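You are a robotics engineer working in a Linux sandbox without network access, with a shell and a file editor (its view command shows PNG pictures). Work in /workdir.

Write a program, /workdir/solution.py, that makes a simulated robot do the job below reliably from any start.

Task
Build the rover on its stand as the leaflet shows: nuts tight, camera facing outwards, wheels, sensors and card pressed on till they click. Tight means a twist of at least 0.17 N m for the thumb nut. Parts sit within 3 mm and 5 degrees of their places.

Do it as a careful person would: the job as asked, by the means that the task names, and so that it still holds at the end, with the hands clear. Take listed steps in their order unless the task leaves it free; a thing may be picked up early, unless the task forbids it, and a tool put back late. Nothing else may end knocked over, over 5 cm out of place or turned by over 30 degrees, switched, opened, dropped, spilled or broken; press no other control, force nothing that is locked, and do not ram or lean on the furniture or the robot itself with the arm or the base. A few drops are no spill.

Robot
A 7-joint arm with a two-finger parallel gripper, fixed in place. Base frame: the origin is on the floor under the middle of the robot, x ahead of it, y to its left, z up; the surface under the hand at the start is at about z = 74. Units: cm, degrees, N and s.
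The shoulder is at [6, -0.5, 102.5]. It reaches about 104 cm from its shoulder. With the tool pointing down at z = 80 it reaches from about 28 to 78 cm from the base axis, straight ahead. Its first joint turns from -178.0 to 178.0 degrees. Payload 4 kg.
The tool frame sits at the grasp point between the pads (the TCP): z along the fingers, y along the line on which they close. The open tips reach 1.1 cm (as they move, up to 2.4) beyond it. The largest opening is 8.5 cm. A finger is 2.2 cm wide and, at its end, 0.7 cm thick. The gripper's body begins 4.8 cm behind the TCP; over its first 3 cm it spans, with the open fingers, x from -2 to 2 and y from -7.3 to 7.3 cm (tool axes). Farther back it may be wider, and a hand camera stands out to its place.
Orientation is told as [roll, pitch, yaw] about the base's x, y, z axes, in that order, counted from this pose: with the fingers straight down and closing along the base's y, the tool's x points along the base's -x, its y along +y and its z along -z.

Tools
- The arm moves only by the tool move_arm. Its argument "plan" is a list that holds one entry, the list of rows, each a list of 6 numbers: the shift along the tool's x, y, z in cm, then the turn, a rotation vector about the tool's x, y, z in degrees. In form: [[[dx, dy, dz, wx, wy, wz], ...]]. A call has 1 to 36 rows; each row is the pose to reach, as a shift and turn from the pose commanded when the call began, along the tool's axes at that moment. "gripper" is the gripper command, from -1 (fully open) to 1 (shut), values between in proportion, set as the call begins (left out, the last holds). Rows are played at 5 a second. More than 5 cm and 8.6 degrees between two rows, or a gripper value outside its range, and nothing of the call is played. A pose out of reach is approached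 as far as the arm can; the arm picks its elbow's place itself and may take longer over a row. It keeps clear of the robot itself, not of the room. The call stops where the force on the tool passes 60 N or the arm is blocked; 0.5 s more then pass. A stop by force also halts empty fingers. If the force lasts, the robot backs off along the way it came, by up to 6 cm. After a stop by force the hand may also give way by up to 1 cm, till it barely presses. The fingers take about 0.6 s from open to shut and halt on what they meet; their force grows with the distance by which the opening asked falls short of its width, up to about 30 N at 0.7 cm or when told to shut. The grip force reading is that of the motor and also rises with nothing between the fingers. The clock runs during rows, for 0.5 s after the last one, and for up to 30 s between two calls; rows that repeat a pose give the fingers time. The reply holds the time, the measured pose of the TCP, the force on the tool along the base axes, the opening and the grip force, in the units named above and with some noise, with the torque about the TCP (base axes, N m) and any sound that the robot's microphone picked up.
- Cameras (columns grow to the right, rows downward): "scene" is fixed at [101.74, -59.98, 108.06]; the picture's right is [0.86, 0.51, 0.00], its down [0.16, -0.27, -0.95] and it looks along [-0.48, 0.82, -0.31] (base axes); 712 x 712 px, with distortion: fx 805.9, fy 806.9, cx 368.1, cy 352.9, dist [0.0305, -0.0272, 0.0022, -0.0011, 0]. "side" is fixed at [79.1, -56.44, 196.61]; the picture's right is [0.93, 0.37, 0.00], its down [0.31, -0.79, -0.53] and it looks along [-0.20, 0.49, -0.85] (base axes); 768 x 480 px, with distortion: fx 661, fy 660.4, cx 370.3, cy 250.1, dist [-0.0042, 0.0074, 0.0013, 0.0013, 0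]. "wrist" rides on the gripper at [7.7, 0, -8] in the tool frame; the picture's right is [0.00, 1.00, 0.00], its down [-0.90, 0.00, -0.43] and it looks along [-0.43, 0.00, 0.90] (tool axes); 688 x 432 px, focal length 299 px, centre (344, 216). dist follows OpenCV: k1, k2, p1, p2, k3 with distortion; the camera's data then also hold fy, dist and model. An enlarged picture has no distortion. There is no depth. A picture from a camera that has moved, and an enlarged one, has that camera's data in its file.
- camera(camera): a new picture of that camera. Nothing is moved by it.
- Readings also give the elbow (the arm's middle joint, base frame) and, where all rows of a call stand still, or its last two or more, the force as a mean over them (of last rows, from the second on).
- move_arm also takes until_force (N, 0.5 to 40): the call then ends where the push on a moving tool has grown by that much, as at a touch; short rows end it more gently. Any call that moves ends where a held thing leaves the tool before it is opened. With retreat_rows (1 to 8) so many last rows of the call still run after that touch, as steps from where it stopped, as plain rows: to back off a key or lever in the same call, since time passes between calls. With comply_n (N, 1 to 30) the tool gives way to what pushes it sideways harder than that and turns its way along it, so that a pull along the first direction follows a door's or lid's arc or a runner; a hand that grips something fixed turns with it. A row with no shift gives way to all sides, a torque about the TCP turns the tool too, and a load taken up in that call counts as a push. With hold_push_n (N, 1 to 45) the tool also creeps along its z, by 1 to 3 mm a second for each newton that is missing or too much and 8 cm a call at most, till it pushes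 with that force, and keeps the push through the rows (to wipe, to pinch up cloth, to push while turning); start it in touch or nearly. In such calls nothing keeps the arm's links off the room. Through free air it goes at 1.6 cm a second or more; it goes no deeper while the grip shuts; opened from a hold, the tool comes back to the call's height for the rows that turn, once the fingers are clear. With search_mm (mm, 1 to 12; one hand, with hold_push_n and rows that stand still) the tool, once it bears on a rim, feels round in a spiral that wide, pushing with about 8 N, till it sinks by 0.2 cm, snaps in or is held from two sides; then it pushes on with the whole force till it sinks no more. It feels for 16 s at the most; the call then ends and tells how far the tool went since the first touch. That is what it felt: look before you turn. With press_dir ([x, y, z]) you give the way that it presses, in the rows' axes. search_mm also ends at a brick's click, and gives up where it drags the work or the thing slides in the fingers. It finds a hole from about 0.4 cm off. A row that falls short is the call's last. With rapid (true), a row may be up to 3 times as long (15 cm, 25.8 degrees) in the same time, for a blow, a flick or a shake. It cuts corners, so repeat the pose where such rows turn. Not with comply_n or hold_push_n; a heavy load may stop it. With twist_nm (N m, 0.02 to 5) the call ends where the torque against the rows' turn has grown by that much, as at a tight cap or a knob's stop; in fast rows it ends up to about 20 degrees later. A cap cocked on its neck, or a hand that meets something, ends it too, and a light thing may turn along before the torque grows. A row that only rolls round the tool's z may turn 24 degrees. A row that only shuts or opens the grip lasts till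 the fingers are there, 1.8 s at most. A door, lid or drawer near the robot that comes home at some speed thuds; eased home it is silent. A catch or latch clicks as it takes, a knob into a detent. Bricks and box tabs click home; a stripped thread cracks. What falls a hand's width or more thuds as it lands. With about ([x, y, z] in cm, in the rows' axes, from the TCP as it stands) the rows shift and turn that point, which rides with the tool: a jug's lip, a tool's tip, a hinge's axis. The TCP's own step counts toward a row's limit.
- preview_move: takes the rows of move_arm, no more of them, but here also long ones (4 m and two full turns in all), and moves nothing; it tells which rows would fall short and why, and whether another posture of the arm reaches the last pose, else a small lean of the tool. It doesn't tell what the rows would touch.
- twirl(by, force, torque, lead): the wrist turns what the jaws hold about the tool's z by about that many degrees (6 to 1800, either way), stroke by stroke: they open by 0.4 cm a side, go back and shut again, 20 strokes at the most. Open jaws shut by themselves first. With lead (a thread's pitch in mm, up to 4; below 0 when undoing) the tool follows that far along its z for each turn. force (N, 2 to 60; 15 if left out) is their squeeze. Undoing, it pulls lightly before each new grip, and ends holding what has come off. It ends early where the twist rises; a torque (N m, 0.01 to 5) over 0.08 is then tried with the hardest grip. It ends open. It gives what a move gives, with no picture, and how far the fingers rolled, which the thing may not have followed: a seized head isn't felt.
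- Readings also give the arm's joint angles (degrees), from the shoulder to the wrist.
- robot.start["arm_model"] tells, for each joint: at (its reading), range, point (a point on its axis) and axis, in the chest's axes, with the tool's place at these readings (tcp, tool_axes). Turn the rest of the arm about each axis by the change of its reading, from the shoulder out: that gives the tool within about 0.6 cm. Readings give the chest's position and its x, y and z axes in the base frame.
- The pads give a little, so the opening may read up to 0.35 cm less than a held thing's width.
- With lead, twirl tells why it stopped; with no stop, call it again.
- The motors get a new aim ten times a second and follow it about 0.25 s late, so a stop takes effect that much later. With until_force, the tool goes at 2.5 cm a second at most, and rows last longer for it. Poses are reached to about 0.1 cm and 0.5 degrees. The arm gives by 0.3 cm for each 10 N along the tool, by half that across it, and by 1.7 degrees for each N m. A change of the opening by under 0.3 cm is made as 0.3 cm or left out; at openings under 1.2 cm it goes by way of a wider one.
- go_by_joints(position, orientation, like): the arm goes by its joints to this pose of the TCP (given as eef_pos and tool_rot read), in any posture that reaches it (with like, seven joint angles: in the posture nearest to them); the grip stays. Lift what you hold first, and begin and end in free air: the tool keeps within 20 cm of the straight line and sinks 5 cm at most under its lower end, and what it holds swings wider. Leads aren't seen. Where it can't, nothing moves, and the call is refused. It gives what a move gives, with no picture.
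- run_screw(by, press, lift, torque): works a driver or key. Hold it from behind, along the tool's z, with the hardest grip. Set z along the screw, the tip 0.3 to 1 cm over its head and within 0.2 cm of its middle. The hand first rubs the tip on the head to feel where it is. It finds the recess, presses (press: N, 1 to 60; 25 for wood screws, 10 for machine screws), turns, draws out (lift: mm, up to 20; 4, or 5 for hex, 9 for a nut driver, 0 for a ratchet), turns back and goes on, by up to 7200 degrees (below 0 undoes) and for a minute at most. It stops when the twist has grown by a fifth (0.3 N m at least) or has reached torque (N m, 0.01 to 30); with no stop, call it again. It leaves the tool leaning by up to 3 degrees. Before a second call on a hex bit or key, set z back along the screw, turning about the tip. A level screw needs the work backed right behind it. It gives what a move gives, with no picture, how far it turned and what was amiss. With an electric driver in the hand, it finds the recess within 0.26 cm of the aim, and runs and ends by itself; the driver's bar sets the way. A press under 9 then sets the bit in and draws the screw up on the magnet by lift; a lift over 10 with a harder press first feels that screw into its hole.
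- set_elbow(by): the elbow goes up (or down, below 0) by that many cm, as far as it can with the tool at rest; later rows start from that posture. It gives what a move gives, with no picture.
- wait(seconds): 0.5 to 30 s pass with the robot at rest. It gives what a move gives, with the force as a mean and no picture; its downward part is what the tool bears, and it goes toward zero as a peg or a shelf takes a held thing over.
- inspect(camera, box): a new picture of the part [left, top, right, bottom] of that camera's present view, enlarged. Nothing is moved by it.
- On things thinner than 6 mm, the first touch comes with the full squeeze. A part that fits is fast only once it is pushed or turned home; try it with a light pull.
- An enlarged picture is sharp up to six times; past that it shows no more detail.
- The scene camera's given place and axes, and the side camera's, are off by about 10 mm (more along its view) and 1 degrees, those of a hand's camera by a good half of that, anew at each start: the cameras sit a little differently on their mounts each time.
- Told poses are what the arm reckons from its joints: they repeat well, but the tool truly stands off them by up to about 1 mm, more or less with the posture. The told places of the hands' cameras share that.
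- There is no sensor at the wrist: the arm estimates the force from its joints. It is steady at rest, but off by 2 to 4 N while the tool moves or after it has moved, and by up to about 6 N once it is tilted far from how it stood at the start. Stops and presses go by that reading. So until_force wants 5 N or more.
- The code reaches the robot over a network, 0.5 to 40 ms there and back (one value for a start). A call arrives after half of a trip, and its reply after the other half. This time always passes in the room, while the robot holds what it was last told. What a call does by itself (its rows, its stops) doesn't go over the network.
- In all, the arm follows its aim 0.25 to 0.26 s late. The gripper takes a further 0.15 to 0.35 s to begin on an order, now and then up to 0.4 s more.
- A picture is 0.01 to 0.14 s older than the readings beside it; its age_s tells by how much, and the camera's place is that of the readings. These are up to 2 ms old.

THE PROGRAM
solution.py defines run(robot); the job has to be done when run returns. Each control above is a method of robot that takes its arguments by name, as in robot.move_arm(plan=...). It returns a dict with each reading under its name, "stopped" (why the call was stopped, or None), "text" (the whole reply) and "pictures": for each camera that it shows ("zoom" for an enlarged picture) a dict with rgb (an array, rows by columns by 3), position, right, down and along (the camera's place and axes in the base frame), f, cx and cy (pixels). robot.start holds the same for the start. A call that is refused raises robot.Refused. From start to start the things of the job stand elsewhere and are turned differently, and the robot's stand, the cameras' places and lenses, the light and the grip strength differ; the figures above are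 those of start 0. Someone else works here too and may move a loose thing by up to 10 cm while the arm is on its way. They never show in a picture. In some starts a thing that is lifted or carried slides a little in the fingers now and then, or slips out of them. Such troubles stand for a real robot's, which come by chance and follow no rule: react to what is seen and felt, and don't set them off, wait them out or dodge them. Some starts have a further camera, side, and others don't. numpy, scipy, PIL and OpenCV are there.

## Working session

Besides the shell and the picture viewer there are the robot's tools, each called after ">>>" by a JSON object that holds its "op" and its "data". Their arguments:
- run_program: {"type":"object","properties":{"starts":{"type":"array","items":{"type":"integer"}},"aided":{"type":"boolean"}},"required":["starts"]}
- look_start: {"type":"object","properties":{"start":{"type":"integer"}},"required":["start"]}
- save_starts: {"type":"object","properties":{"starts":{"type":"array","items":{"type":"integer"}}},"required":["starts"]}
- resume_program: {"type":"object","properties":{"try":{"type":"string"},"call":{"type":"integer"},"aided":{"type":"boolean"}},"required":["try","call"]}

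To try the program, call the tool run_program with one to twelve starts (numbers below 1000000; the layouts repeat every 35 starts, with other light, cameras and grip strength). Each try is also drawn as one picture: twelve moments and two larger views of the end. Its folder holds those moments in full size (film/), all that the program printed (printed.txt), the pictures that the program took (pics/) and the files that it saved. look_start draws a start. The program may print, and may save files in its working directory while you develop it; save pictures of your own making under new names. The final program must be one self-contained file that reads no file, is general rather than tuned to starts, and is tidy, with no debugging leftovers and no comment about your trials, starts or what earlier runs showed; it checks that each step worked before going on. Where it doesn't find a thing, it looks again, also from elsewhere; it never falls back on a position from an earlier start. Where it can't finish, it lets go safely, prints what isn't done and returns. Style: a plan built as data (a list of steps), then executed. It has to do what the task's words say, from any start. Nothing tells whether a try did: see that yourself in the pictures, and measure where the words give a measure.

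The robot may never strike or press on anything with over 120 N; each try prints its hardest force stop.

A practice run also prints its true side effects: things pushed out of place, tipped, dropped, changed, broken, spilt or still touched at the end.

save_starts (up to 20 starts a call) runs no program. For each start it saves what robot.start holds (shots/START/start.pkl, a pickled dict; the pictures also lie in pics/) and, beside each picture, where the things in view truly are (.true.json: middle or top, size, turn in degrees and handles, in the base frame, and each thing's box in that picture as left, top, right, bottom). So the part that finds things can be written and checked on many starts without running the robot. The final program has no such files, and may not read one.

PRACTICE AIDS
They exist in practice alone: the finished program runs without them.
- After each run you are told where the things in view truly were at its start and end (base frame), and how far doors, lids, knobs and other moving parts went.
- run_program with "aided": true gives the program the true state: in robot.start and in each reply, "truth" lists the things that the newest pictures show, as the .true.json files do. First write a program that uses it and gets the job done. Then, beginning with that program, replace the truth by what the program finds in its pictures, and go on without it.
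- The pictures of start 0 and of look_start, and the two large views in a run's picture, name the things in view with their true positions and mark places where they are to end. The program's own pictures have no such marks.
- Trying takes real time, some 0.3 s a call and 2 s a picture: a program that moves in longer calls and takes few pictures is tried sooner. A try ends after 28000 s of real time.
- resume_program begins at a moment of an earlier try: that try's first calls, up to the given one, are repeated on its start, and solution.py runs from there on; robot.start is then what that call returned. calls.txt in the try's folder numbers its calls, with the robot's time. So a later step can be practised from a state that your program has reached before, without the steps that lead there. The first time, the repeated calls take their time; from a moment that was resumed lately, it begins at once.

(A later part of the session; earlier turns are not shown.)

```bash
cd /workdir; ls; ls src dev runs; wc -l src/*.py dev/*.py; cat src/10_geom.py src/20_models.py
```

```text
__pycache__
dev
pics
runs
shots
solution.py
src
start0
dev:
base0.py
build.sh
c1.py
calib0.py
d1.py
d2.py
d3.py
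d4.py
d5.py
d6.py
d7.py
dimfit.py
fm.py
lib.py
m1.py
m2.py
m3.py
m4.py
m5.py
m6.py
mont.py
mv.sh
pm.py
st1.py
state.py
tail_a.py
tail_b.py
tail_log.py
tail_survey.py
v7.py
v8.py

runs:
003_start6
004_start6
005_start0
006_start0
007_start35
007_start36
007_start37
007_start38
008_start38
008_start39
008_start52
009_start38
010_start38
011_start38
012_start38

src:
10_geom.py
20_models.py
30_vision.py
35_search.py
40_arm.py
50_bench.py
60_hand.py
70_steps.py
   200 src/10_geom.py
   248 src/20_models.py
   205 src/30_vision.py
   138 src/35_search.py
   150 src/40_arm.py
   152 src/50_bench.py
   136 src/60_hand.py
   110 src/70_steps.py
    45 dev/base0.py
    24 dev/c1.py
    27 dev/calib0.py
    11 dev/d1.py
    11 dev/d2.py
    17 dev/d3.py
    10 dev/d4.py
     8 dev/d5.py
    13 dev/d6.py
     6 dev/d7.py
    49 dev/dimfit.py
     5 dev/fm.py
    49 dev/lib.py
     7 dev/m1.py
    30 dev/m2.py
    19 dev/m3.py
    44 dev/m4.py
     9 dev/m5.py
    14 dev/m6.py
    14 dev/mont.py
     4 dev/pm.py
    16 dev/st1.py
     5 dev/state.py
    10 dev/tail_a.py
    22 dev/tail_b.py
    52 dev/tail_log.py
     6 dev/tail_survey.py
     4 dev/v7.py
     4 dev/v8.py
  1874 total
"""Builds the rover of the leaflet on its stand.

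Parts are found by fitting solid models to pictures of the hand camera, which is
first calibrated against the stand. PLAN, at the end, lists the leaflet's steps.
Lengths are in cm and angles in degrees; a pose is a 4 x 4 matrix.
"""
import copy
import functools
import itertools
from dataclasses import dataclass, field

import cv2
import numpy as np
from scipy.spatial.transform import Rotation

X, Y, Z = np.eye(3)


# ---------------------------------------------------------------- poses

def shift(x=0.0, y=0.0, z=0.0):
    pose = np.eye(4)
    pose[:3, 3] = x, y, z
    return pose


def turn(vector):
    """The turn by a rotation vector."""
    pose = np.eye(4)
    pose[:3, :3] = cv2.Rodrigues(np.radians(np.asarray(vector, float)))[0]
    return pose


def inverse(pose):
    back = np.eye(4)
    back[:3, :3] = pose[:3, :3].T
    back[:3, 3] = -pose[:3, 3] @ pose[:3, :3]
    return back


def carry(pose, points):
    """Points of the pose's frame, told in the outer frame."""
    return np.asarray(points) @ pose[:3, :3].T + pose[:3, 3]


def nudged(pose, step):
    """The pose shifted by step[:3] and turned on the spot by step[3:], in the outer axes."""
    moved = turn(step[3:]) @ pose
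    moved[:3, 3] = pose[:3, 3] + step[:3]
    return moved


def step_between(first, second):
    """The step for which nudged(first, step) is second."""
    spin = Rotation.from_matrix(second[:3, :3] @ first[:3, :3].T).as_rotvec(degrees=True)
    return np.r_[second[:3, 3] - first[:3, 3], spin]


def apart(first, second):
    """Distance and angle between two poses."""
    step = step_between(first, second)
    return norm(step[:3]), norm(step[3:])


def norm(vector):
    return float(np.linalg.norm(vector))


def unit(vectors):
    return vectors / (np.linalg.norm(vectors, axis=-1, keepdims=True) + 1e-12)


def heading(vector):
    return float(np.degrees(np.arctan2(vector[1], vector[0])))


def angle_between(first, second):
    return float(np.degrees(np.arccos(np.clip(unit(first) @ unit(second), -1, 1))))


def wrapped(angle):
    return (angle + 180) % 360 - 180


# ---------------------------------------------------------------- solid models

def circle(radius, x=0.0, y=0.0):
    angles = np.linspace(0, 2 * np.pi, 48 if radius > 0.6 else 24, endpoint=False)
    return np.c_[x + radius * np.cos(angles), y + radius * np.sin(angles)]


def oblong(half_x, half_y, x=0.0, y=0.0, corner=0.0):
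    signs = np.array([(1, 1), (-1, 1), (-1, -1), (1, -1)])
    middles = signs * (half_x - corner, half_y - corner) + (x, y)
    if not corner:
        return middles
    angles = np.radians(np.arange(4)[:, None] * 90 + np.linspace(0, 90, 6))
    return (middles[:, None] + corner * np.stack([np.cos(angles), np.sin(angles)], -1)).reshape(-1, 2)


ALONG_X = turn(unit(np.ones(3)) * 120)  # outlines in (y, z), drawn out along x
ALONG_Y = turn(X * 90)  # outlines in (x, z), drawn out along -y


class Shape:
    """Convex pieces, with sample points on their edges and on their coloured faces."""

    def __init__(self, spacing):
        self.spacing = spacing
        self.edges = np.zeros((0, 14))  # point, tangent, two face normals, smooth, weight
        self.faces = np.zeros((0, 7))  # point, normal, colour
        self.planes = np.zeros((0, 4))  # normal, offset
        self.first_planes = []
        self.pieces = []  # the corners of each

    def _add_edges(self, starts, ends, normals, others, weight, contour=True):
        rows = []
        for start, end, normal, other in zip(starts, ends, normals, others):
            length = norm(end - start)
            count = max(1, round(length / self.spacing + 0.013))
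            smooth = contour and normal @ other > 0.9
            share = weight * min(1.0, 2 * length / self.spacing)
            rows += [np.r_[start + (end - start) * (k + 0.5) / count, (end - start) / length,
                           normal, other, smooth, share] for k in range(count)]
        if weight:
            self.edges = np.vstack([self.edges, rows])

    def _add_faces(self, polygons, normals, colour):
        triangles = [(p[0], p[k], p[k + 1], normal) for p, normal in zip(polygons, normals)
                     for k in range(1, len(p) - 1)]
        a, b, c, normal = np.array(triangles).transpose(1, 0, 2)
        areas = np.cumsum(np.linalg.norm(np.cross(b - a, c - a), axis=1) / 2)
        count = max(4, int(areas[-1] / (1.7 * self.spacing) ** 2))
        pick = np.searchsorted(areas, (np.arange(count) + 0.5) * areas[-1] / count)
        spread = (0.5 + np.arange(count)[:, None] * (0.754878, 0.569840)) % 1
        spread = np.where(spread.sum(1, keepdims=True) > 1, 1 - spread, spread)
        points = a[pick] + spread[:, :1] * (b - a)[pick] + spread[:, 1:] * (c - a)[pick]
        self.faces = np.vstack([self.faces, np.c_[points, normal[pick], np.full(count, colour)]])

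    def prism(self, outline, low, high, colour, frame=np.eye(4), top=None, weights=(1, 1, 1)):
        """Adds a piece; weights tell how far its lower, side and upper edges are to be trusted."""
        top = outline if top is None else top
        lower = carry(frame, np.c_[outline, np.full(len(outline), low)])
        upper = carry(frame, np.c_[top, np.full(len(top), high)])
        lower_next, upper_next = np.roll(lower, -1, 0), np.roll(upper, -1, 0)
        sides = unit(np.cross(lower_next - lower, upper - lower))
        sides *= np.sign(((lower - lower.mean(0)) * sides).sum(1))[:, None]
        up = np.tile(frame[:3, 2], (len(lower), 1))
        self._add_edges(lower, lower_next, sides, -up, weights[0])
        self._add_edges(lower, upper, sides, np.roll(sides, 1, 0), weights[1])
        self._add_edges(upper, upper_next, sides, up, weights[2])
        self._add_faces([lower, upper, *np.stack([lower, lower_next, upper_next, upper], 1)],
                        [-up[0], up[0], *sides], colour)
        kept = slice(None, None, 2 if len(lower) > 24 else 1)
        normals = np.vstack([sides[kept], -up[0], up[0]])
        anchors = np.vstack([lower[kept], lower[0], upper[0]])
        self.first_planes.append(len(self.planes))
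        self.planes = np.vstack([self.planes, np.c_[normals, (normals * anchors).sum(1)]])
        self.pieces.append(np.vstack([lower[kept], upper[kept]]))
        return self

    def mark(self, outline, level, frame=np.eye(4), facing=1, weight=1.0):
        """Adds the border of a hole or a patch on a flat face."""
        points = carry(frame, np.c_[outline, np.full(len(outline), level)])
        normals = np.tile(facing * frame[:3, 2], (len(points), 1))
        self._add_edges(points, np.roll(points, -1, 0), normals, normals, weight, contour=False)
        return self

    def corners(self):
        return np.vstack(self.pieces)

    def middle(self):
        return (self.corners.min(0) + self.corners.max(0)) / 2

    def radius(self):
        return float(np.linalg.norm(self.corners - self.middle, axis=1).max())

    def cloud(self):
        """Points spread over its surface."""
        points = np.vstack([self.corners, self.edges[:, :3], self.faces[:, :3]])
        return points[np.unique(np.round(points / 0.45), axis=0, return_index=True)[1]]

    def distance(self, points):
        """How far the points are outside, at the least; below zero inside."""
        heights = points @ self.planes[:, :3].T - self.planes[:, 3]
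        return np.maximum.reduceat(heights, self.first_planes, axis=1).min(1)

    def hides(self, points, eye, margin=-0.03):
        """Which points are out of the eye's sight, with the shape grown by the margin."""
        heights = (points @ self.planes[:, :3].T - self.planes[:, 3] - margin).astype(np.float32)
        rates = ((eye - points) @ self.planes[:, :3].T + 1e-9).astype(np.float32)
        crossings = -heights / rates
        enter = np.maximum.reduceat(np.where(rates < 0, crossings, 0), self.first_planes, axis=1)
        leave = np.minimum.reduceat(np.where(rates > 0, crossings, 1), self.first_planes, axis=1)
        return (np.maximum(enter, 0) < np.minimum(leave, 1)).any(1)


# ---------------------------------------------------------------- the kit

BLUE, RED, ORANGE, YELLOW, GREEN, DARK, PALE, STEEL, WOOD, TABLE = range(10)
BOTH = (-1, 1)
POST_X, POST_TOP = 5.2, 6.4  # the chassis' threaded posts
CAMERA_X, SLOT_Y = 8.6, -3.8  # the deck's small socket and its card slot
SHADED_FOOT = (0.25, 1, 1)
PAD = 1.1  # half of a finger's width


def between(x0, x1, y0, y1):
    return oblong(abs(x1 - x0) / 2, abs(y1 - y0) / 2, (x0 + x1) / 2, (y0 + y1) / 2)


def stand_shape():
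    shape = Shape(0.25).prism(oblong(9.1, 3.97), 0, 0.6, STEEL, weights=(0.1, 1, 1))
    shape.prism(oblong(6.965, 2.97), 0.6, 2.98, STEEL, weights=SHADED_FOOT)
    for end in BOTH:
        shape.prism(circle(0.345, end * 2.7), 2.98, 3.45, STEEL, weights=SHADED_FOOT)
        shape.mark(circle(0.23, end * 2.7), 3.61, weight=3)
        for side in BOTH:
            shape.mark(circle(0.337, end * 8.31, side * 2.8), 0.64)
    return shape


def leaflet_shape():
    board = np.array([(0, 0), (0.3, 0), (14.3, 27.4), (14, 27.5)])
    shape = Shape(0.8).prism(board, -21.1, 21.1, PALE, ALONG_Y)
    for panel in ((0.9, 9.7, -20.2, 20.2), (9.7, 18.5, -20.2, 0), (0.9, 18.5, 10.1, 20.2)):
        shape.mark(between(*panel), 0.02, turn(Y * -63.02), weight=0.5)
    return shape


def rest_shape():
    shape = Shape(0.22).prism(between(-6.72, 6.72, -2.39, 2.39), 0, 0.47, WOOD, weights=SHADED_FOOT)
    for x, outer, inner in ((-4.33, 1.49, 0.94), (1.68, 1.09, 0.6)):
        shape.prism(circle(outer, x), 0.47, 1.77, WOOD, weights=SHADED_FOOT).mark(circle(inner, x), 1.77)
    return shape.prism(oblong(0.5, 2, 5.6), 0.47, 1.58, WOOD, weights=SHADED_FOOT)


def chassis_shape():
    shape = Shape(0.25).prism(oblong(7.8, 5.4, corner=0.8), 0, 0.4, BLUE, weights=SHADED_FOOT)
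    for end in BOTH:
        x = end * POST_X
        shape.mark(circle(0.39, end * 2.7), 0.4, weight=2)
        shape.prism(oblong(0.89, 0.94, x), 0.4, 1.98, BLUE)
        shape.prism(circle(0.3, x), 1.98, POST_TOP - 0.1, STEEL).mark(circle(0.2, x), POST_TOP, weight=3)
        shape.prism(between(-1.98, 1.98, end * 3.68, end * 3.99), 0.4, 1.58, BLUE)
        for side in BOTH:
            shape.prism(between(end * 1.72, end * 1.99, side * 2.23, side * 3.68), 0.4, 1.17, BLUE)
            for wall in BOTH:
                shape.prism(between(x + wall * 1.16, x + wall * 1.49, side * 3.31, side * 5.08), 0.4, 1.35, BLUE)
                shape.prism(between(x + wall * 0.5, x + wall * 1.49, side * 5.08, side * 5.39), 0.4, 1.68, BLUE)
    return shape


def deck_shape():
    shape = Shape(0.22).prism(oblong(8.6, 4.6, 1.4, corner=0.8), 0, 0.4, PALE, weights=SHADED_FOOT)
    for end in BOTH:
        shape.mark(circle(0.35, end * POST_X), 0.4, weight=2)
    for x, outer, inner in ((0, 1.48, 0.92), (CAMERA_X, 1.08, 0.62)):
        shape.prism(circle(outer, x), 0.4, 1.6, DARK).mark(circle(inner, x), 1.6)
    return shape.prism(oblong(2.58, 0.45, 0, SLOT_Y), 0.4, 1.3, PALE).mark(oblong(2.26, 0.2, 0, SLOT_Y), 1.3)


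def battery_shape():
    shape = Shape(0.15).prism(oblong(3.56, 1.6, corner=0.2), 0.06, 2.12, RED, weights=SHADED_FOOT)
    for end in BOTH:
        shape.prism(oblong(0.13, 1.64, end * 2.4), 0.02, 2.18, STEEL)
    return shape


def motor_shape():
    shape = Shape(0.1).prism(oblong(0.885, 1.07), 0.03, 2.17, YELLOW)
    for radius, start, end, colour in ((1.1, -3.1, -2.7, DARK), (1.1, -2.7, -0.885, STEEL),
                                       (0.4, 0.885, 1.47, STEEL), (0.25, 1.47, 2.43, STEEL)):
        shape.prism(circle(radius, 0, 1.1), start, end, colour, ALONG_X, weights=(0.7, 1, 0.7))
    return shape


def clamp_shape():
    shape = Shape(0.15).prism(oblong(4.8, 1.45, corner=0.3), 0.4, 1.2, ORANGE)
    shape.mark(circle(0.34), 1.2, weight=2).mark(circle(0.4), 0.4, facing=-1)
    for end, side in itertools.product(BOTH, BOTH):
        shape.prism(between(end * 3.32, end * 4.8, side * 1.17, side * 1.43), 0, 0.4, ORANGE, weights=(0.5, 1, 0))
    return shape


def spacer_shape():
    shape = Shape(0.08).prism(circle(0.9), 0.04, 1.76, PALE)
    return shape.mark(circle(0.345), 1.77, weight=1.5).mark(circle(0.345), 0.03, facing=-1, weight=1.5)


def nut_shape():
    shape = Shape(0.08).prism(circle(0.89), 0, 0.45, YELLOW, weights=(0.5, 0.5, 0.5))
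    shape.prism(circle(1.23), 0.45, 1.22, YELLOW)
    return shape.mark(circle(0.33), 1.24, weight=2).mark(circle(0.33), 0, facing=-1, weight=2)


def camera_shape():
    shape = Shape(0.1).prism(oblong(0.9, 1.79, corner=0.25), 1.25, 3.1, PALE)
    return shape.prism(circle(0.48), 0, 1.25, DARK).prism(circle(0.735, 0, 2.2), 0.9, 1.42, DARK, ALONG_X)


def lidar_shape():
    shape = Shape(0.12)
    for radius, low, high in ((0.79, 0, 1.08), (2.1, 1.08, 2.38), (2.0, 3.37, 3.89)):
        shape.prism(circle(radius), low, high, DARK)
    return shape.prism(circle(1.9), 2.38, 3.37, DARK, weights=(0.3, 1, 0))


def card_shape():
    """It lies on one of its two shields, with the contacts towards x."""
    shape = Shape(0.1).prism(oblong(2.1, 2.2), 0.43, 0.65, GREEN)
    shield = between(-1.8, 0.3, -1.5, 1.5)
    shape.prism(shield, 0.65, 1.07, STEEL, weights=(0.3, 0.3, 1)).prism(shield, 0, 0.43, STEEL, weights=(1, 0.3, 0.3))
    for level, facing in ((0.65, 1), (0.43, -1)):
        for y in np.linspace(-1.8, 1.8, 10):
            shape.mark(oblong(0.31, 0.13, 1.7, y), level, facing=facing, weight=0.3)
        for y in (-1.2, 0, 1.2):
            shape.mark(oblong(0.23, 0.31, 0.63, y), level + 0.04 * facing, facing=facing, weight=0.3)
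    contacts = [(1.7, y, 0.54 + 0.11 * side, 0, 0, side, YELLOW) for y in np.linspace(-1.8, 1.8, 10) for side in BOTH]
    shape.faces = np.vstack([shape.faces[shape.faces[:, 0] < 1.3], contacts])
    return shape


def wheel_shape():
    """Its bore is in the underside."""
    shape = Shape(0.15).prism(circle(2.78), 0.2, 1.6, DARK).prism(circle(1.95), 0.02, 1.78, YELLOW, weights=(1.5, 0, 1.5))
    return shape.mark(circle(1.8), 1.78).mark(circle(0.655), 1.8).mark(circle(0.33), 0, facing=-1)


def tip_reach(opening):
    """How far the finger tips stand beyond the TCP: they swing on links."""
    return float(np.sqrt(5.715 ** 2 - (opening / 2 - 0.55) ** 2) - 3.275)


@functools.cache
def hand_shape(opening, whole=True):
    """The hand in the tool's frame; if not whole, only what stands in its own camera's sight."""
    shape, inner, tip = Shape(4), opening / 2, tip_reach(opening)
    links = np.array([(inner, tip - 3.8), (inner + 1.4, tip - 3.8), (inner + 3.1, tip - 4.7),
                      (6.1 + 0.3 * inner, -6), (6.1 + 0.17 * inner, -9.5), (-0.1, -9.5)])
    for side in (np.eye(4), turn(Z * 180)):
        shape.prism(between(-PAD, PAD, inner, inner + 0.75), tip - 3.8, tip, DARK, side)
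        shape.prism(between(-1.4, 1.4, inner + 0.3, inner + 3.1), tip - 4.9, tip - 0.55, DARK, side,
                    top=between(-0.8, 0.8, inner + 0.3, inner + 1.33))
        shape.prism(links, -2, 2, DARK, side @ ALONG_X)
    shape.prism(oblong(3.8, 4), -9, -6.5, DARK, top=oblong(2, 4))
    if whole:
        shape.prism(between(-5.6, 9.9, -1.8, 1.8), -13, -7.4, DARK).prism(between(0, 7.9, -5, 5), -16.5, -13, DARK)
        shape.prism(circle(4)[::4], -13, -9, DARK).prism(circle(5)[::4], -36, -13, DARK)
    return shape


def spins(count):
    return [turn(Z * 360 * k / count) for k in range(count)]


def flips(height):
    return [np.eye(4), shift(z=height) @ turn(X * 180)]


@dataclass
class Grip:
    tool: np.ndarray  # the tool's pose in the part's frame
    width: float


def grips(point, closing, width, down=-Z, leans=(0, 15, 30, 45)):
    """Grips on the line through the point, leaning about the closing axis, with the pads reaching down to it."""
    upright, found = np.eye(4), []
    upright[:3] = np.c_[np.cross(closing, down), closing, down, point]
    for lean, flip in itertools.product(sorted({side * lean for lean in leans for side in BOTH}), spins(2)):
        pivot = PAD * (np.cos(np.radians(lean)) + abs(np.sin(np.radians(lean))))
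        found.append(Grip(upright @ shift(z=-pivot) @ turn(Y * lean) @ shift(z=PAD - tip_reach(width)) @ flip, width))
    return found


@dataclass(eq=False)
class Kind:
    name: str
    shape: Shape
    colour: int  # the colour to look for first
    count: int = 1
    symmetries: list = field(default_factory=lambda: spins(1))
    ups: tuple = (Z,)  # its directions that may point up when it rests; the usual one first
    grips: list = field(default_factory=list)

    def resting(self, up):
        """Its pose on a level surface, with its middle over the origin."""
        pose = turn((unit(np.cross(up, Z)) if abs(up[2]) < 1 else X) * angle_between(up, Z))
        return shift(*-carry(pose, self.shape.middle)[:2], -carry(pose, self.shape.corners)[:, 2].min()) @ pose


STEEP = (0, 30, 45, 55)
STAND = Kind("stand", stand_shape(), STEEL, 1, spins(2))
LEAFLET = Kind("leaflet", leaflet_shape(), PALE)
REST = Kind("wooden rest", rest_shape(), WOOD)
CHASSIS = Kind("chassis", chassis_shape(), BLUE, 1, spins(2), (Z,), grips((0, 0, 0.6), Y, 8.0, leans=(0, 15)))
DECK = Kind("deck", deck_shape(), PALE, 1, spins(1), (Z,),
            [grip for yaw in (-50, 0, 50, 90)
             for grip in grips((0, 0, 0.55), turn(Z * yaw)[:3, 1], 2.96, leans=(0, 15, 30, 45))])
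BATTERY = Kind("battery", battery_shape(), RED, 1, [a @ b for a in spins(2) for b in flips(2.2)], (Z, Y),
               grips((0, 0, 1.35), X, 7.2) + grips((0, 0, 1.1), Y, 3.3) + grips((0, -0.8, 1.1), X, 7.2, -Y))
MOTOR = Kind("motor", motor_shape(), YELLOW, 4, spins(1), (Z, X),
             grips((-0.3, 0, 1.15), Y, 2.2) + grips((-0.9, 0, 1.6), Y, 2.2, -X))
CLAMP = Kind("clamp", clamp_shape(), ORANGE, 2, spins(2), (Z, -Z, Y),
             grips((0, 0, 0.25), Y, 2.9) + grips((0, 0, 1.05), Y, 2.9, Z) + grips((0, 0.2, 0.8), Z, 0.8, -Y))
SPACER = Kind("spacer", spacer_shape(), PALE, 2, [a @ b for a in spins(24) for b in flips(1.8)], (Z, X),
              grips((0, 0, 0.45), Y, 1.8) + grips((-0.72, 0, 1.45), Y, 1.8, -X, STEEP))
NUT = Kind("thumb nut", nut_shape(), YELLOW, 2, spins(24), (Z, -Z, X),
           grips((0, 0, 0.3), Y, 2.5) + grips((0, 0, 0.72), Y, 2.5, leans=(0,))
           + grips((0, 0, 1.1), Y, 2.5, Z, STEEP) + grips((-1, 0, 1), Y, 2.5, -X, STEEP))
CAMERA = Kind("camera", camera_shape(), PALE, 1, spins(1), (Z, X, -X, Y, -Y, -Z),
              grips((0, 0, 1.55), Y, 3.6) + grips((0, 0, 2.9), Y, 3.6, Z, STEEP)
              + [grip for side in BOTH for grip in grips((0.7 * side, 0, 2.2), Y, 3.6, side * X, STEEP)
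                 + grips((0, -0.8 * side, 2.2), X, 1.8, side * Y, STEEP)])
LIDAR = Kind("lidar", lidar_shape(), DARK, 1, spins(24), (Z, unit(X - 0.1 * Z), -Z),
             grips((0, 0, 1.3), Y, 4.2) + grips((-1.2, 0, 2.2), Y, 4.2, -X, STEEP) + grips((0, 0, 3), Y, 4.2, Z, STEEP))
CARD = Kind("card", card_shape(), GREEN, 1, flips(1.08), (Z,), grips((-0.9, 0, 0.12), Y, 4.4, leans=STEEP))
WHEEL = Kind("wheel", wheel_shape(), YELLOW, 4, spins(24), (Z, -Z, X),
             grips((0, 0, 0.2), Y, 5.6, leans=STEEP) + grips((0, 0, 1.6), Y, 5.6, Z, STEEP)
             + grips((-1.3, 0, 1.6), Y, 5.6, -X, STEEP))
KINDS = [STAND, CHASSIS, DECK, CLAMP, BATTERY, WHEEL, REST, CARD, MOTOR, LIDAR, NUT, CAMERA, SPACER]


@dataclass(eq=False)
class Thing:
    kind: Kind
    pose: np.ndarray
    fitted: bool = False

    @property
    def shape(self):
        return self.kind.shape

    @property
    def middle(self):
        return carry(self.pose, self.shape.middle)

    @property
    def cloud(self):
        return carry(self.pose, self.shape.cloud)

    def distance(self, points):
        return self.shape.distance(carry(inverse(self.pose), points))
```

```bash
cd /workdir; cat src/40_arm.py src/50_bench.py
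```

```text
# ---------------------------------------------------------------- the arm

POINTING_DOWN = np.diag([-1.0, 1.0, -1.0, 1.0])
FULL_OPENING = 8.5


class Trouble(Exception):
    """Something did not go as planned; it may be tried again."""


def lean_of(pose):
    """The rotation vector that takes a tool from straight down to the pose's direction."""
    return unit(np.cross(-Z, pose[:3, 2])) * angle_between(-Z, pose[:3, 2])


class Arm:
    """Moves the tool to poses of the base frame, and takes the hand camera's pictures."""

    def __init__(self, robot):
        self.robot, self.reply = robot, robot.start
        joints = np.array(robot.start["arm_model"]["point"])
        self.shoulder = np.r_[joints[0, :2], joints[1, 2]] + robot.start["chest position"]
        self.upper_arm, self.forearm = norm(joints[3] - joints[1]), norm(joints[5] - joints[3])
        self.hand = norm(joints[5] - robot.start["arm_model"]["tcp"])
        self.whole_picture = robot.start["pictures"]["wrist"]
        self.mount, self.cast = TOLD_MOUNT, None
        self.bias = np.zeros(3)  # the tool's place as the pictures tell it, less its reading
        self.aim = self.pose
        self.twist = self.polar(self.pose)[3]

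    @property
    def pose(self):
        pose = shift(*(self.reply["eef_pos"] + self.bias))
        pose[:3, :3] = Rotation.from_euler("xyz", self.reply["tool_rot"], degrees=True).as_matrix()
        return pose @ POINTING_DOWN

    @property
    def opening(self):
        return self.reply["grip_width"]

    def polar(self, pose):
        """Radius, bearing and height about the shoulder, the wrist's twist, and the tool's lean."""
        out, lean = pose[:3, 3] - self.shoulder, lean_of(pose)
        bearing = heading(out)
        twist = wrapped(heading((turn(-lean) @ pose)[:3, 0]) - bearing)
        return np.r_[norm(out[:2]), bearing, pose[2, 3], twist, carry(turn(-Z * bearing), lean)[:2]]

    def from_polar(self, radius, bearing, height, twist=0.0, lean_left=0.0, lean_in=0.0):
        return (shift(*self.shoulder[:2], height) @ turn(Z * bearing) @ shift(radius)
                @ turn((lean_left, lean_in, 0)) @ turn(Z * (twist + 180)) @ POINTING_DOWN)

    def slack(self, pose):
        """About how many cm the pose lies inside what the arm reaches with its elbow up."""
        wrist = pose[:3, 3] - self.hand * pose[:3, 2] - self.shoulder
        span = norm(wrist)
        slack = min(self.upper_arm + self.forearm - 0.8 - span, span - 27)
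        if slack < 0:
            return slack
        along = (span ** 2 + self.upper_arm ** 2 - self.forearm ** 2) / (2 * span)
        upward = unit(Z - wrist * wrist[2] / span ** 2)
        elbow = along * wrist / span + np.sqrt(self.upper_arm ** 2 - along ** 2) * upward
        return min(slack, (110 - angle_between(wrist - elbow, pose[:3, 2])) / 3)

    def call(self, control, aim=None, **arguments):
        """Runs a control of the robot and keeps track of the pose that it is told to hold."""
        try:
            self.reply = getattr(self.robot, control)(**arguments)
        except self.robot.Refused as refusal:
            raise Trouble(f"{control} was refused: {refusal}") from refusal
        distance, angle = apart(self.pose, self.aim if aim is None else aim)
        if distance > 0.2 or angle > 1 or self.reply["stopped"]:
            self.aim = self.pose
        elif aim is not None:
            self.aim = aim
        self.twist += wrapped(self.polar(self.aim)[3] - self.twist)
        return self.reply

    def follow(self, poses, opening=None, **options):
        """Plays the poses as rows; tells whether the last one was reached."""
        if opening is not None:
            options["gripper"] = float(np.clip(1 - 2 * opening / FULL_OPENING, -1, 1))
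        for first in range(0, len(poses), 20):
            chunk, back = poses[first:first + 20], inverse(self.aim)
            rows = [step_between(np.eye(4), back @ pose).tolist() for pose in chunk]
            self.call("move_arm", chunk[-1], plan=[rows], **options)
            distance, angle = apart(self.pose, chunk[-1])
            if self.reply["stopped"] or distance > 0.8 or angle > 3:
                return False
        return True

    def line(self, goal, pace=3.0, settle=0, **options):
        """Goes straight to the goal, by at most pace cm a row."""
        step = step_between(self.aim, goal)
        count = int(max(norm(step[:3]) / pace, norm(step[3:]) / 7)) + 1
        return self.follow([nudged(self.aim, step * min(1, (k + 1) / count)) for k in range(count + settle)], **options)

    def trim(self, goal, within, way=np.zeros(3)):
        """Takes out the little by which the tool stands off the goal; along the way it doesn't matter."""
        for _ in range(4):
            error = goal[:3, 3] - self.pose[:3, 3]
            if norm(error - way * (way @ error)) < within:
                break
            self.follow([shift(*0.6 * error) @ self.aim] * 2)
        if apart(self.pose, goal)[0] < 0.2:
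            self.aim = goal

    def arc(self, start, goal):
        """Poses on a way round the shoulder that keeps the wrist's twist within its range."""
        first, last = self.polar(start), self.polar(goal)
        first[3] = self.twist + wrapped(first[3] - self.twist)
        if abs(last[3]) > 165 and abs(first[3] - last[3]) > 300:
            last[3] -= 360 * np.sign(last[3])
        fine = [self.from_polar(*values) for values in np.linspace(first, last, 21)]
        count = int(20 * np.max([np.divide(apart(*pair), (4, 7.5)) for pair in zip(fine, fine[1:])])) + 1
        return [self.from_polar(*values) for values in np.linspace(first, last, count + 1)[1:]]

    def unwind(self, goal):
        """Goes to the goal by the joints, into the posture with the elbow upright."""
        _, bearing, _, twist, *_ = self.polar(goal)
        angles = Rotation.from_matrix((goal @ POINTING_DOWN)[:3, :3]).as_euler("xyz", degrees=True)
        self.call("go_by_joints", goal, position=(goal[:3, 3] - self.bias).tolist(), orientation=angles.tolist(),
                  like=[bearing, 15, 0, 90, 0, 60, twist])
        self.twist = self.polar(self.aim)[3]

    def grip(self, opening):
        self.follow([self.aim] * 3, opening)

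    def look(self, points=None, margin=1.0):
        """A picture, enlarged to the given points and a margin round them."""
        if points is None:
            picture = self.robot.camera(camera="wrist")["pictures"]["wrist"]
        else:
            whole = self.whole_picture
            size = np.array(whole["rgb"].shape[1::-1])
            seen = carry(inverse(self.pose @ self.mount), points)
            depths = np.maximum(seen[:, 2:], 4)
            low, high = ((whole["f"] * (seen[:, :2] + side * margin) / depths + (whole["cx"], whole["cy"]))
                         .clip(0, size) for side in BOTH)
            low, high = low.min(0), high.max(0)
            half = size / 2 * np.clip(((high - low) / size).max(), 0.2, 1)
            middle = ((low + high) / 2).clip(half, size - half)
            box = np.r_[middle - half, middle + half].round().astype(int).tolist()
            picture = self.robot.inspect(camera="wrist", box=box)["pictures"]["zoom"]
        view = View(picture, self.mount, self.cast)
        drift = view.tool[:3, 3] - self.pose[:3, 3]
        self.bias, self.aim = self.bias + drift, shift(*drift) @ self.aim
        view.screens.append((hand_shape(round(self.opening, 1), whole=False), view.tool))
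        return view


# ---------------------------------------------------------------- the bench

def gap(shape, pose, cloud, most=2.0):
    """The least distance from the posed shape to the cloud's points."""
    points = carry(inverse(pose), cloud)
    points = points[((points > shape.corners.min(0) - most) & (points < shape.corners.max(0) + most)).all(1)]
    return min(most, shape.distance(points).min()) if len(points) else most


def lowest(shape, pose):
    return float(carry(pose, shape.corners)[:, 2].min())


class Bench:
    """Knows what stands where, and moves the hand about without touching it."""

    def __init__(self, arm):
        self.arm, self.level, self.table = arm, 74.0, None
        self.things = []
        self.held, self.in_hand = None, None  # the thing in the fingers, and its pose in the tool's frame

    def all(self, kind):
        return [thing for thing in self.things if thing.kind is kind]

    def others(self, *left_out):
        return [thing for thing in self.things if thing is not self.held and thing not in left_out]

    def cloud(self, *left_out):
        return np.vstack([np.zeros((0, 3))] + [thing.cloud for thing in self.others(*left_out)])

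    def on_table(self, points, margin=0.0):
        return self.table.distance(points * (1, 1, 0)) < -margin

    # ---- moving about

    def is_free(self, tool, cloud, margin):
        bodies = [(hand_shape(round(self.arm.opening, 1)), tool)]
        bodies += [(self.held.shape, tool @ self.in_hand)] if self.held else []
        return all(min(lowest(*body) - self.level, gap(*body, cloud, margin + 1)) > margin for body in bodies)

    def travel(self, goal, margin=1.2):
        """Goes up, across and down to the goal, no higher than is needed."""
        arm, cloud = self.arm, self.cloud()
        for rise, sink in sorted(itertools.product((0, 1.5, 3, 5, 7, 10, 13, 17, 22, 30), repeat=2), key=sum):
            way = [shift(z=rise) @ arm.aim]
            way += arm.arc(way[0], shift(z=sink) @ goal)
            halves = [nudged(a, step_between(a, b) / 2) for a, b in zip(way, way[1:])]
            if all(arm.slack(pose) > -0.7 and self.is_free(pose, cloud, margin) for pose in way[::-1] + halves):
                break
        else:
            raise Trouble("there is no free way")
        if not ((not rise or arm.line(way[0])) and arm.follow(way[1:] + way[-1:])
                and (not sink or arm.line(goal, 1.5, settle=1))):
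            raise Trouble(f"the arm did not arrive: {arm.reply['stopped']}")

    def viewpoint(self, spot, distance, twist=0):
        """A pose from which the hand camera has a clear sight of the spot."""
        arm, cloud = self.arm, self.cloud()
        bearing = heading(spot - arm.shoulder)
        for lean, turned in itertools.product((0, -15, 15, -30, -45, -55), (twist, 0, 90, -90)):
            tool = arm.from_polar(0, bearing, 0, turned, 0, lean)
            tool[:3, 3] = spot - tool[:3, :3] @ (5.8 - 0.24 * distance, 0, distance)
            if arm.slack(tool) > 1 and self.is_free(tool, cloud, 2):
                return tool
        raise Trouble("there is no place to look from")

    def look(self, points=None, margin=1.0, at=()):
        """A picture for measuring the things in at; all others may stand in their way."""
        view = self.arm.look(points, margin)
        if self.held:
            self.held.pose = view.tool @ self.in_hand
        if at:
            view.screens += [(thing.shape, thing.pose) for thing in self.things if thing not in at and shown(view, thing)]
        return view

    # ---- finding things

    def find_table(self):
        """Looks from high up, first the way that the arm points and then towards the table's middle."""
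        arm, rim, bearing = self.arm, [], self.arm.polar(self.arm.pose)[1]
        for _ in range(3):
            arm.unwind(arm.from_polar(42, bearing, self.level + 44, 0, 0, -38))
            arm.cast = None
            arm.grip(FULL_OPENING)
            view = arm.look()
            mask = cv2.morphologyEx(view.colours[TABLE].astype(np.uint8), cv2.MORPH_OPEN, np.ones((5, 5)))
            borders = cv2.findContours(mask, cv2.RETR_EXTERNAL, cv2.CHAIN_APPROX_SIMPLE)[0]
            if not borders:
                bearing += 50
                continue
            rim.append(view.on_level(max(borders, key=cv2.contourArea)[:, 0], self.level)[:, :2])
            corners = cv2.boxPoints(cv2.minAreaRect(np.vstack(rim).astype(np.float32)))
            self.table, arm.cast = Shape(500).prism(corners, -500, 500, TABLE), view.cast
            bearing, before = heading(self.table.middle - arm.shoulder), bearing
            if abs(bearing - before) < 8:
                return view
        raise Trouble("the table was not found")

    def add_from(self, views, kinds, any_way_up=False):
        for kind in kinds:
            missing = kind.count - len(self.all(kind))
            if missing:
                ups = kind.ups if any_way_up or kind in (LIDAR, CAMERA) else kind.ups[:1]
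                self.things += search(views, kind, missing, self.level, self.others(), self.on_table, ups)

    def calibrate(self):
        """Finds the camera's true mount, and the stand's exact pose, from views all round the stand."""
        arm, stand, matches = self.arm, self.all(STAND)[0], []
        top = carry(stand.pose, (0, 0, 3))
        for twist, lean in ((0, 0), (-90, 0), (-90, 40), (-170, 0), (90, 0), (90, -40)):
            tool = arm.from_polar(0, heading(top - arm.shoulder), 0, twist, lean)
            tool[:3, 3] = top - tool[:3, :3] @ (1.5, 0, 13 if lean else 9)
            self.travel(tool)
            view = self.look(stand.cloud, 1.5)
            poses = [fit([view], stand.shape, guess.pose, FREE, (1, 0.6, 0.4, 0.2, 0.1)) for z in range(-2, 3)
                     for guess in matches_near(view, STAND, Z, stand.middle, self.level + z, most=1)]
            scores = [edge_score(view, stand.shape, pose) for pose in poses]
            if scores and max(scores) > 0.45:
                matches.append(EdgeMatch(view, stand.shape, poses[int(np.argmax(scores))], 0.08))
        if len(matches) < 5:
            raise Trouble("the stand could not be measured")
        values = adjust(matches, lambda at: [inverse(match.view.tool @ nudged(TOLD_MOUNT, at[:6]))
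                                             @ nudged(stand.pose, at[6:]) for match in matches],
                        np.zeros(12), (1, 1, 1, 1, 1, 1, 3, 3, 1, 0.05, 0.05, 9), np.geomspace(3, 0.04, 12))
        arm.mount, stand.pose = nudged(TOLD_MOUNT, values[:6]), nudged(stand.pose, values[6:])
        self.level, stand.fitted = stand.pose[2, 3], True

    def fan(self, offset=0):
        """Pictures of all the table that is within reach."""
        arm, views = self.arm, []
        ahead = heading(self.table.middle - arm.shoulder) + offset
        for radius, aside, lean in ((56, -15, -28), (56, -46, -28), (44, -40, -8), (44, 0, -8), (44, 40, -8),
                                    (56, 46, -28), (56, 15, -28)):
            self.travel(arm.from_polar(radius, ahead + aside, self.level + 35, 0, 0, lean))
            views.append(self.look(carry(arm.pose, [(14, 0, 30), (-18, 0, 30)]), 0))
        return views

    def survey(self):
        view = self.find_table()
        self.things = find_leaflet(view, self.level, self.on_table)
        self.add_from([view], [STAND])
        if not self.all(STAND):
            self.add_from(self.fan(), [STAND])
        if not self.all(STAND):
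            raise Trouble("the stand was not found")
        self.calibrate()
        for offset in (0, 12, -12):
            self.add_from(self.fan(offset), KINDS, any_way_up=offset != 0)
            if all(len(self.all(kind)) == kind.count for kind in KINDS):
                return
```

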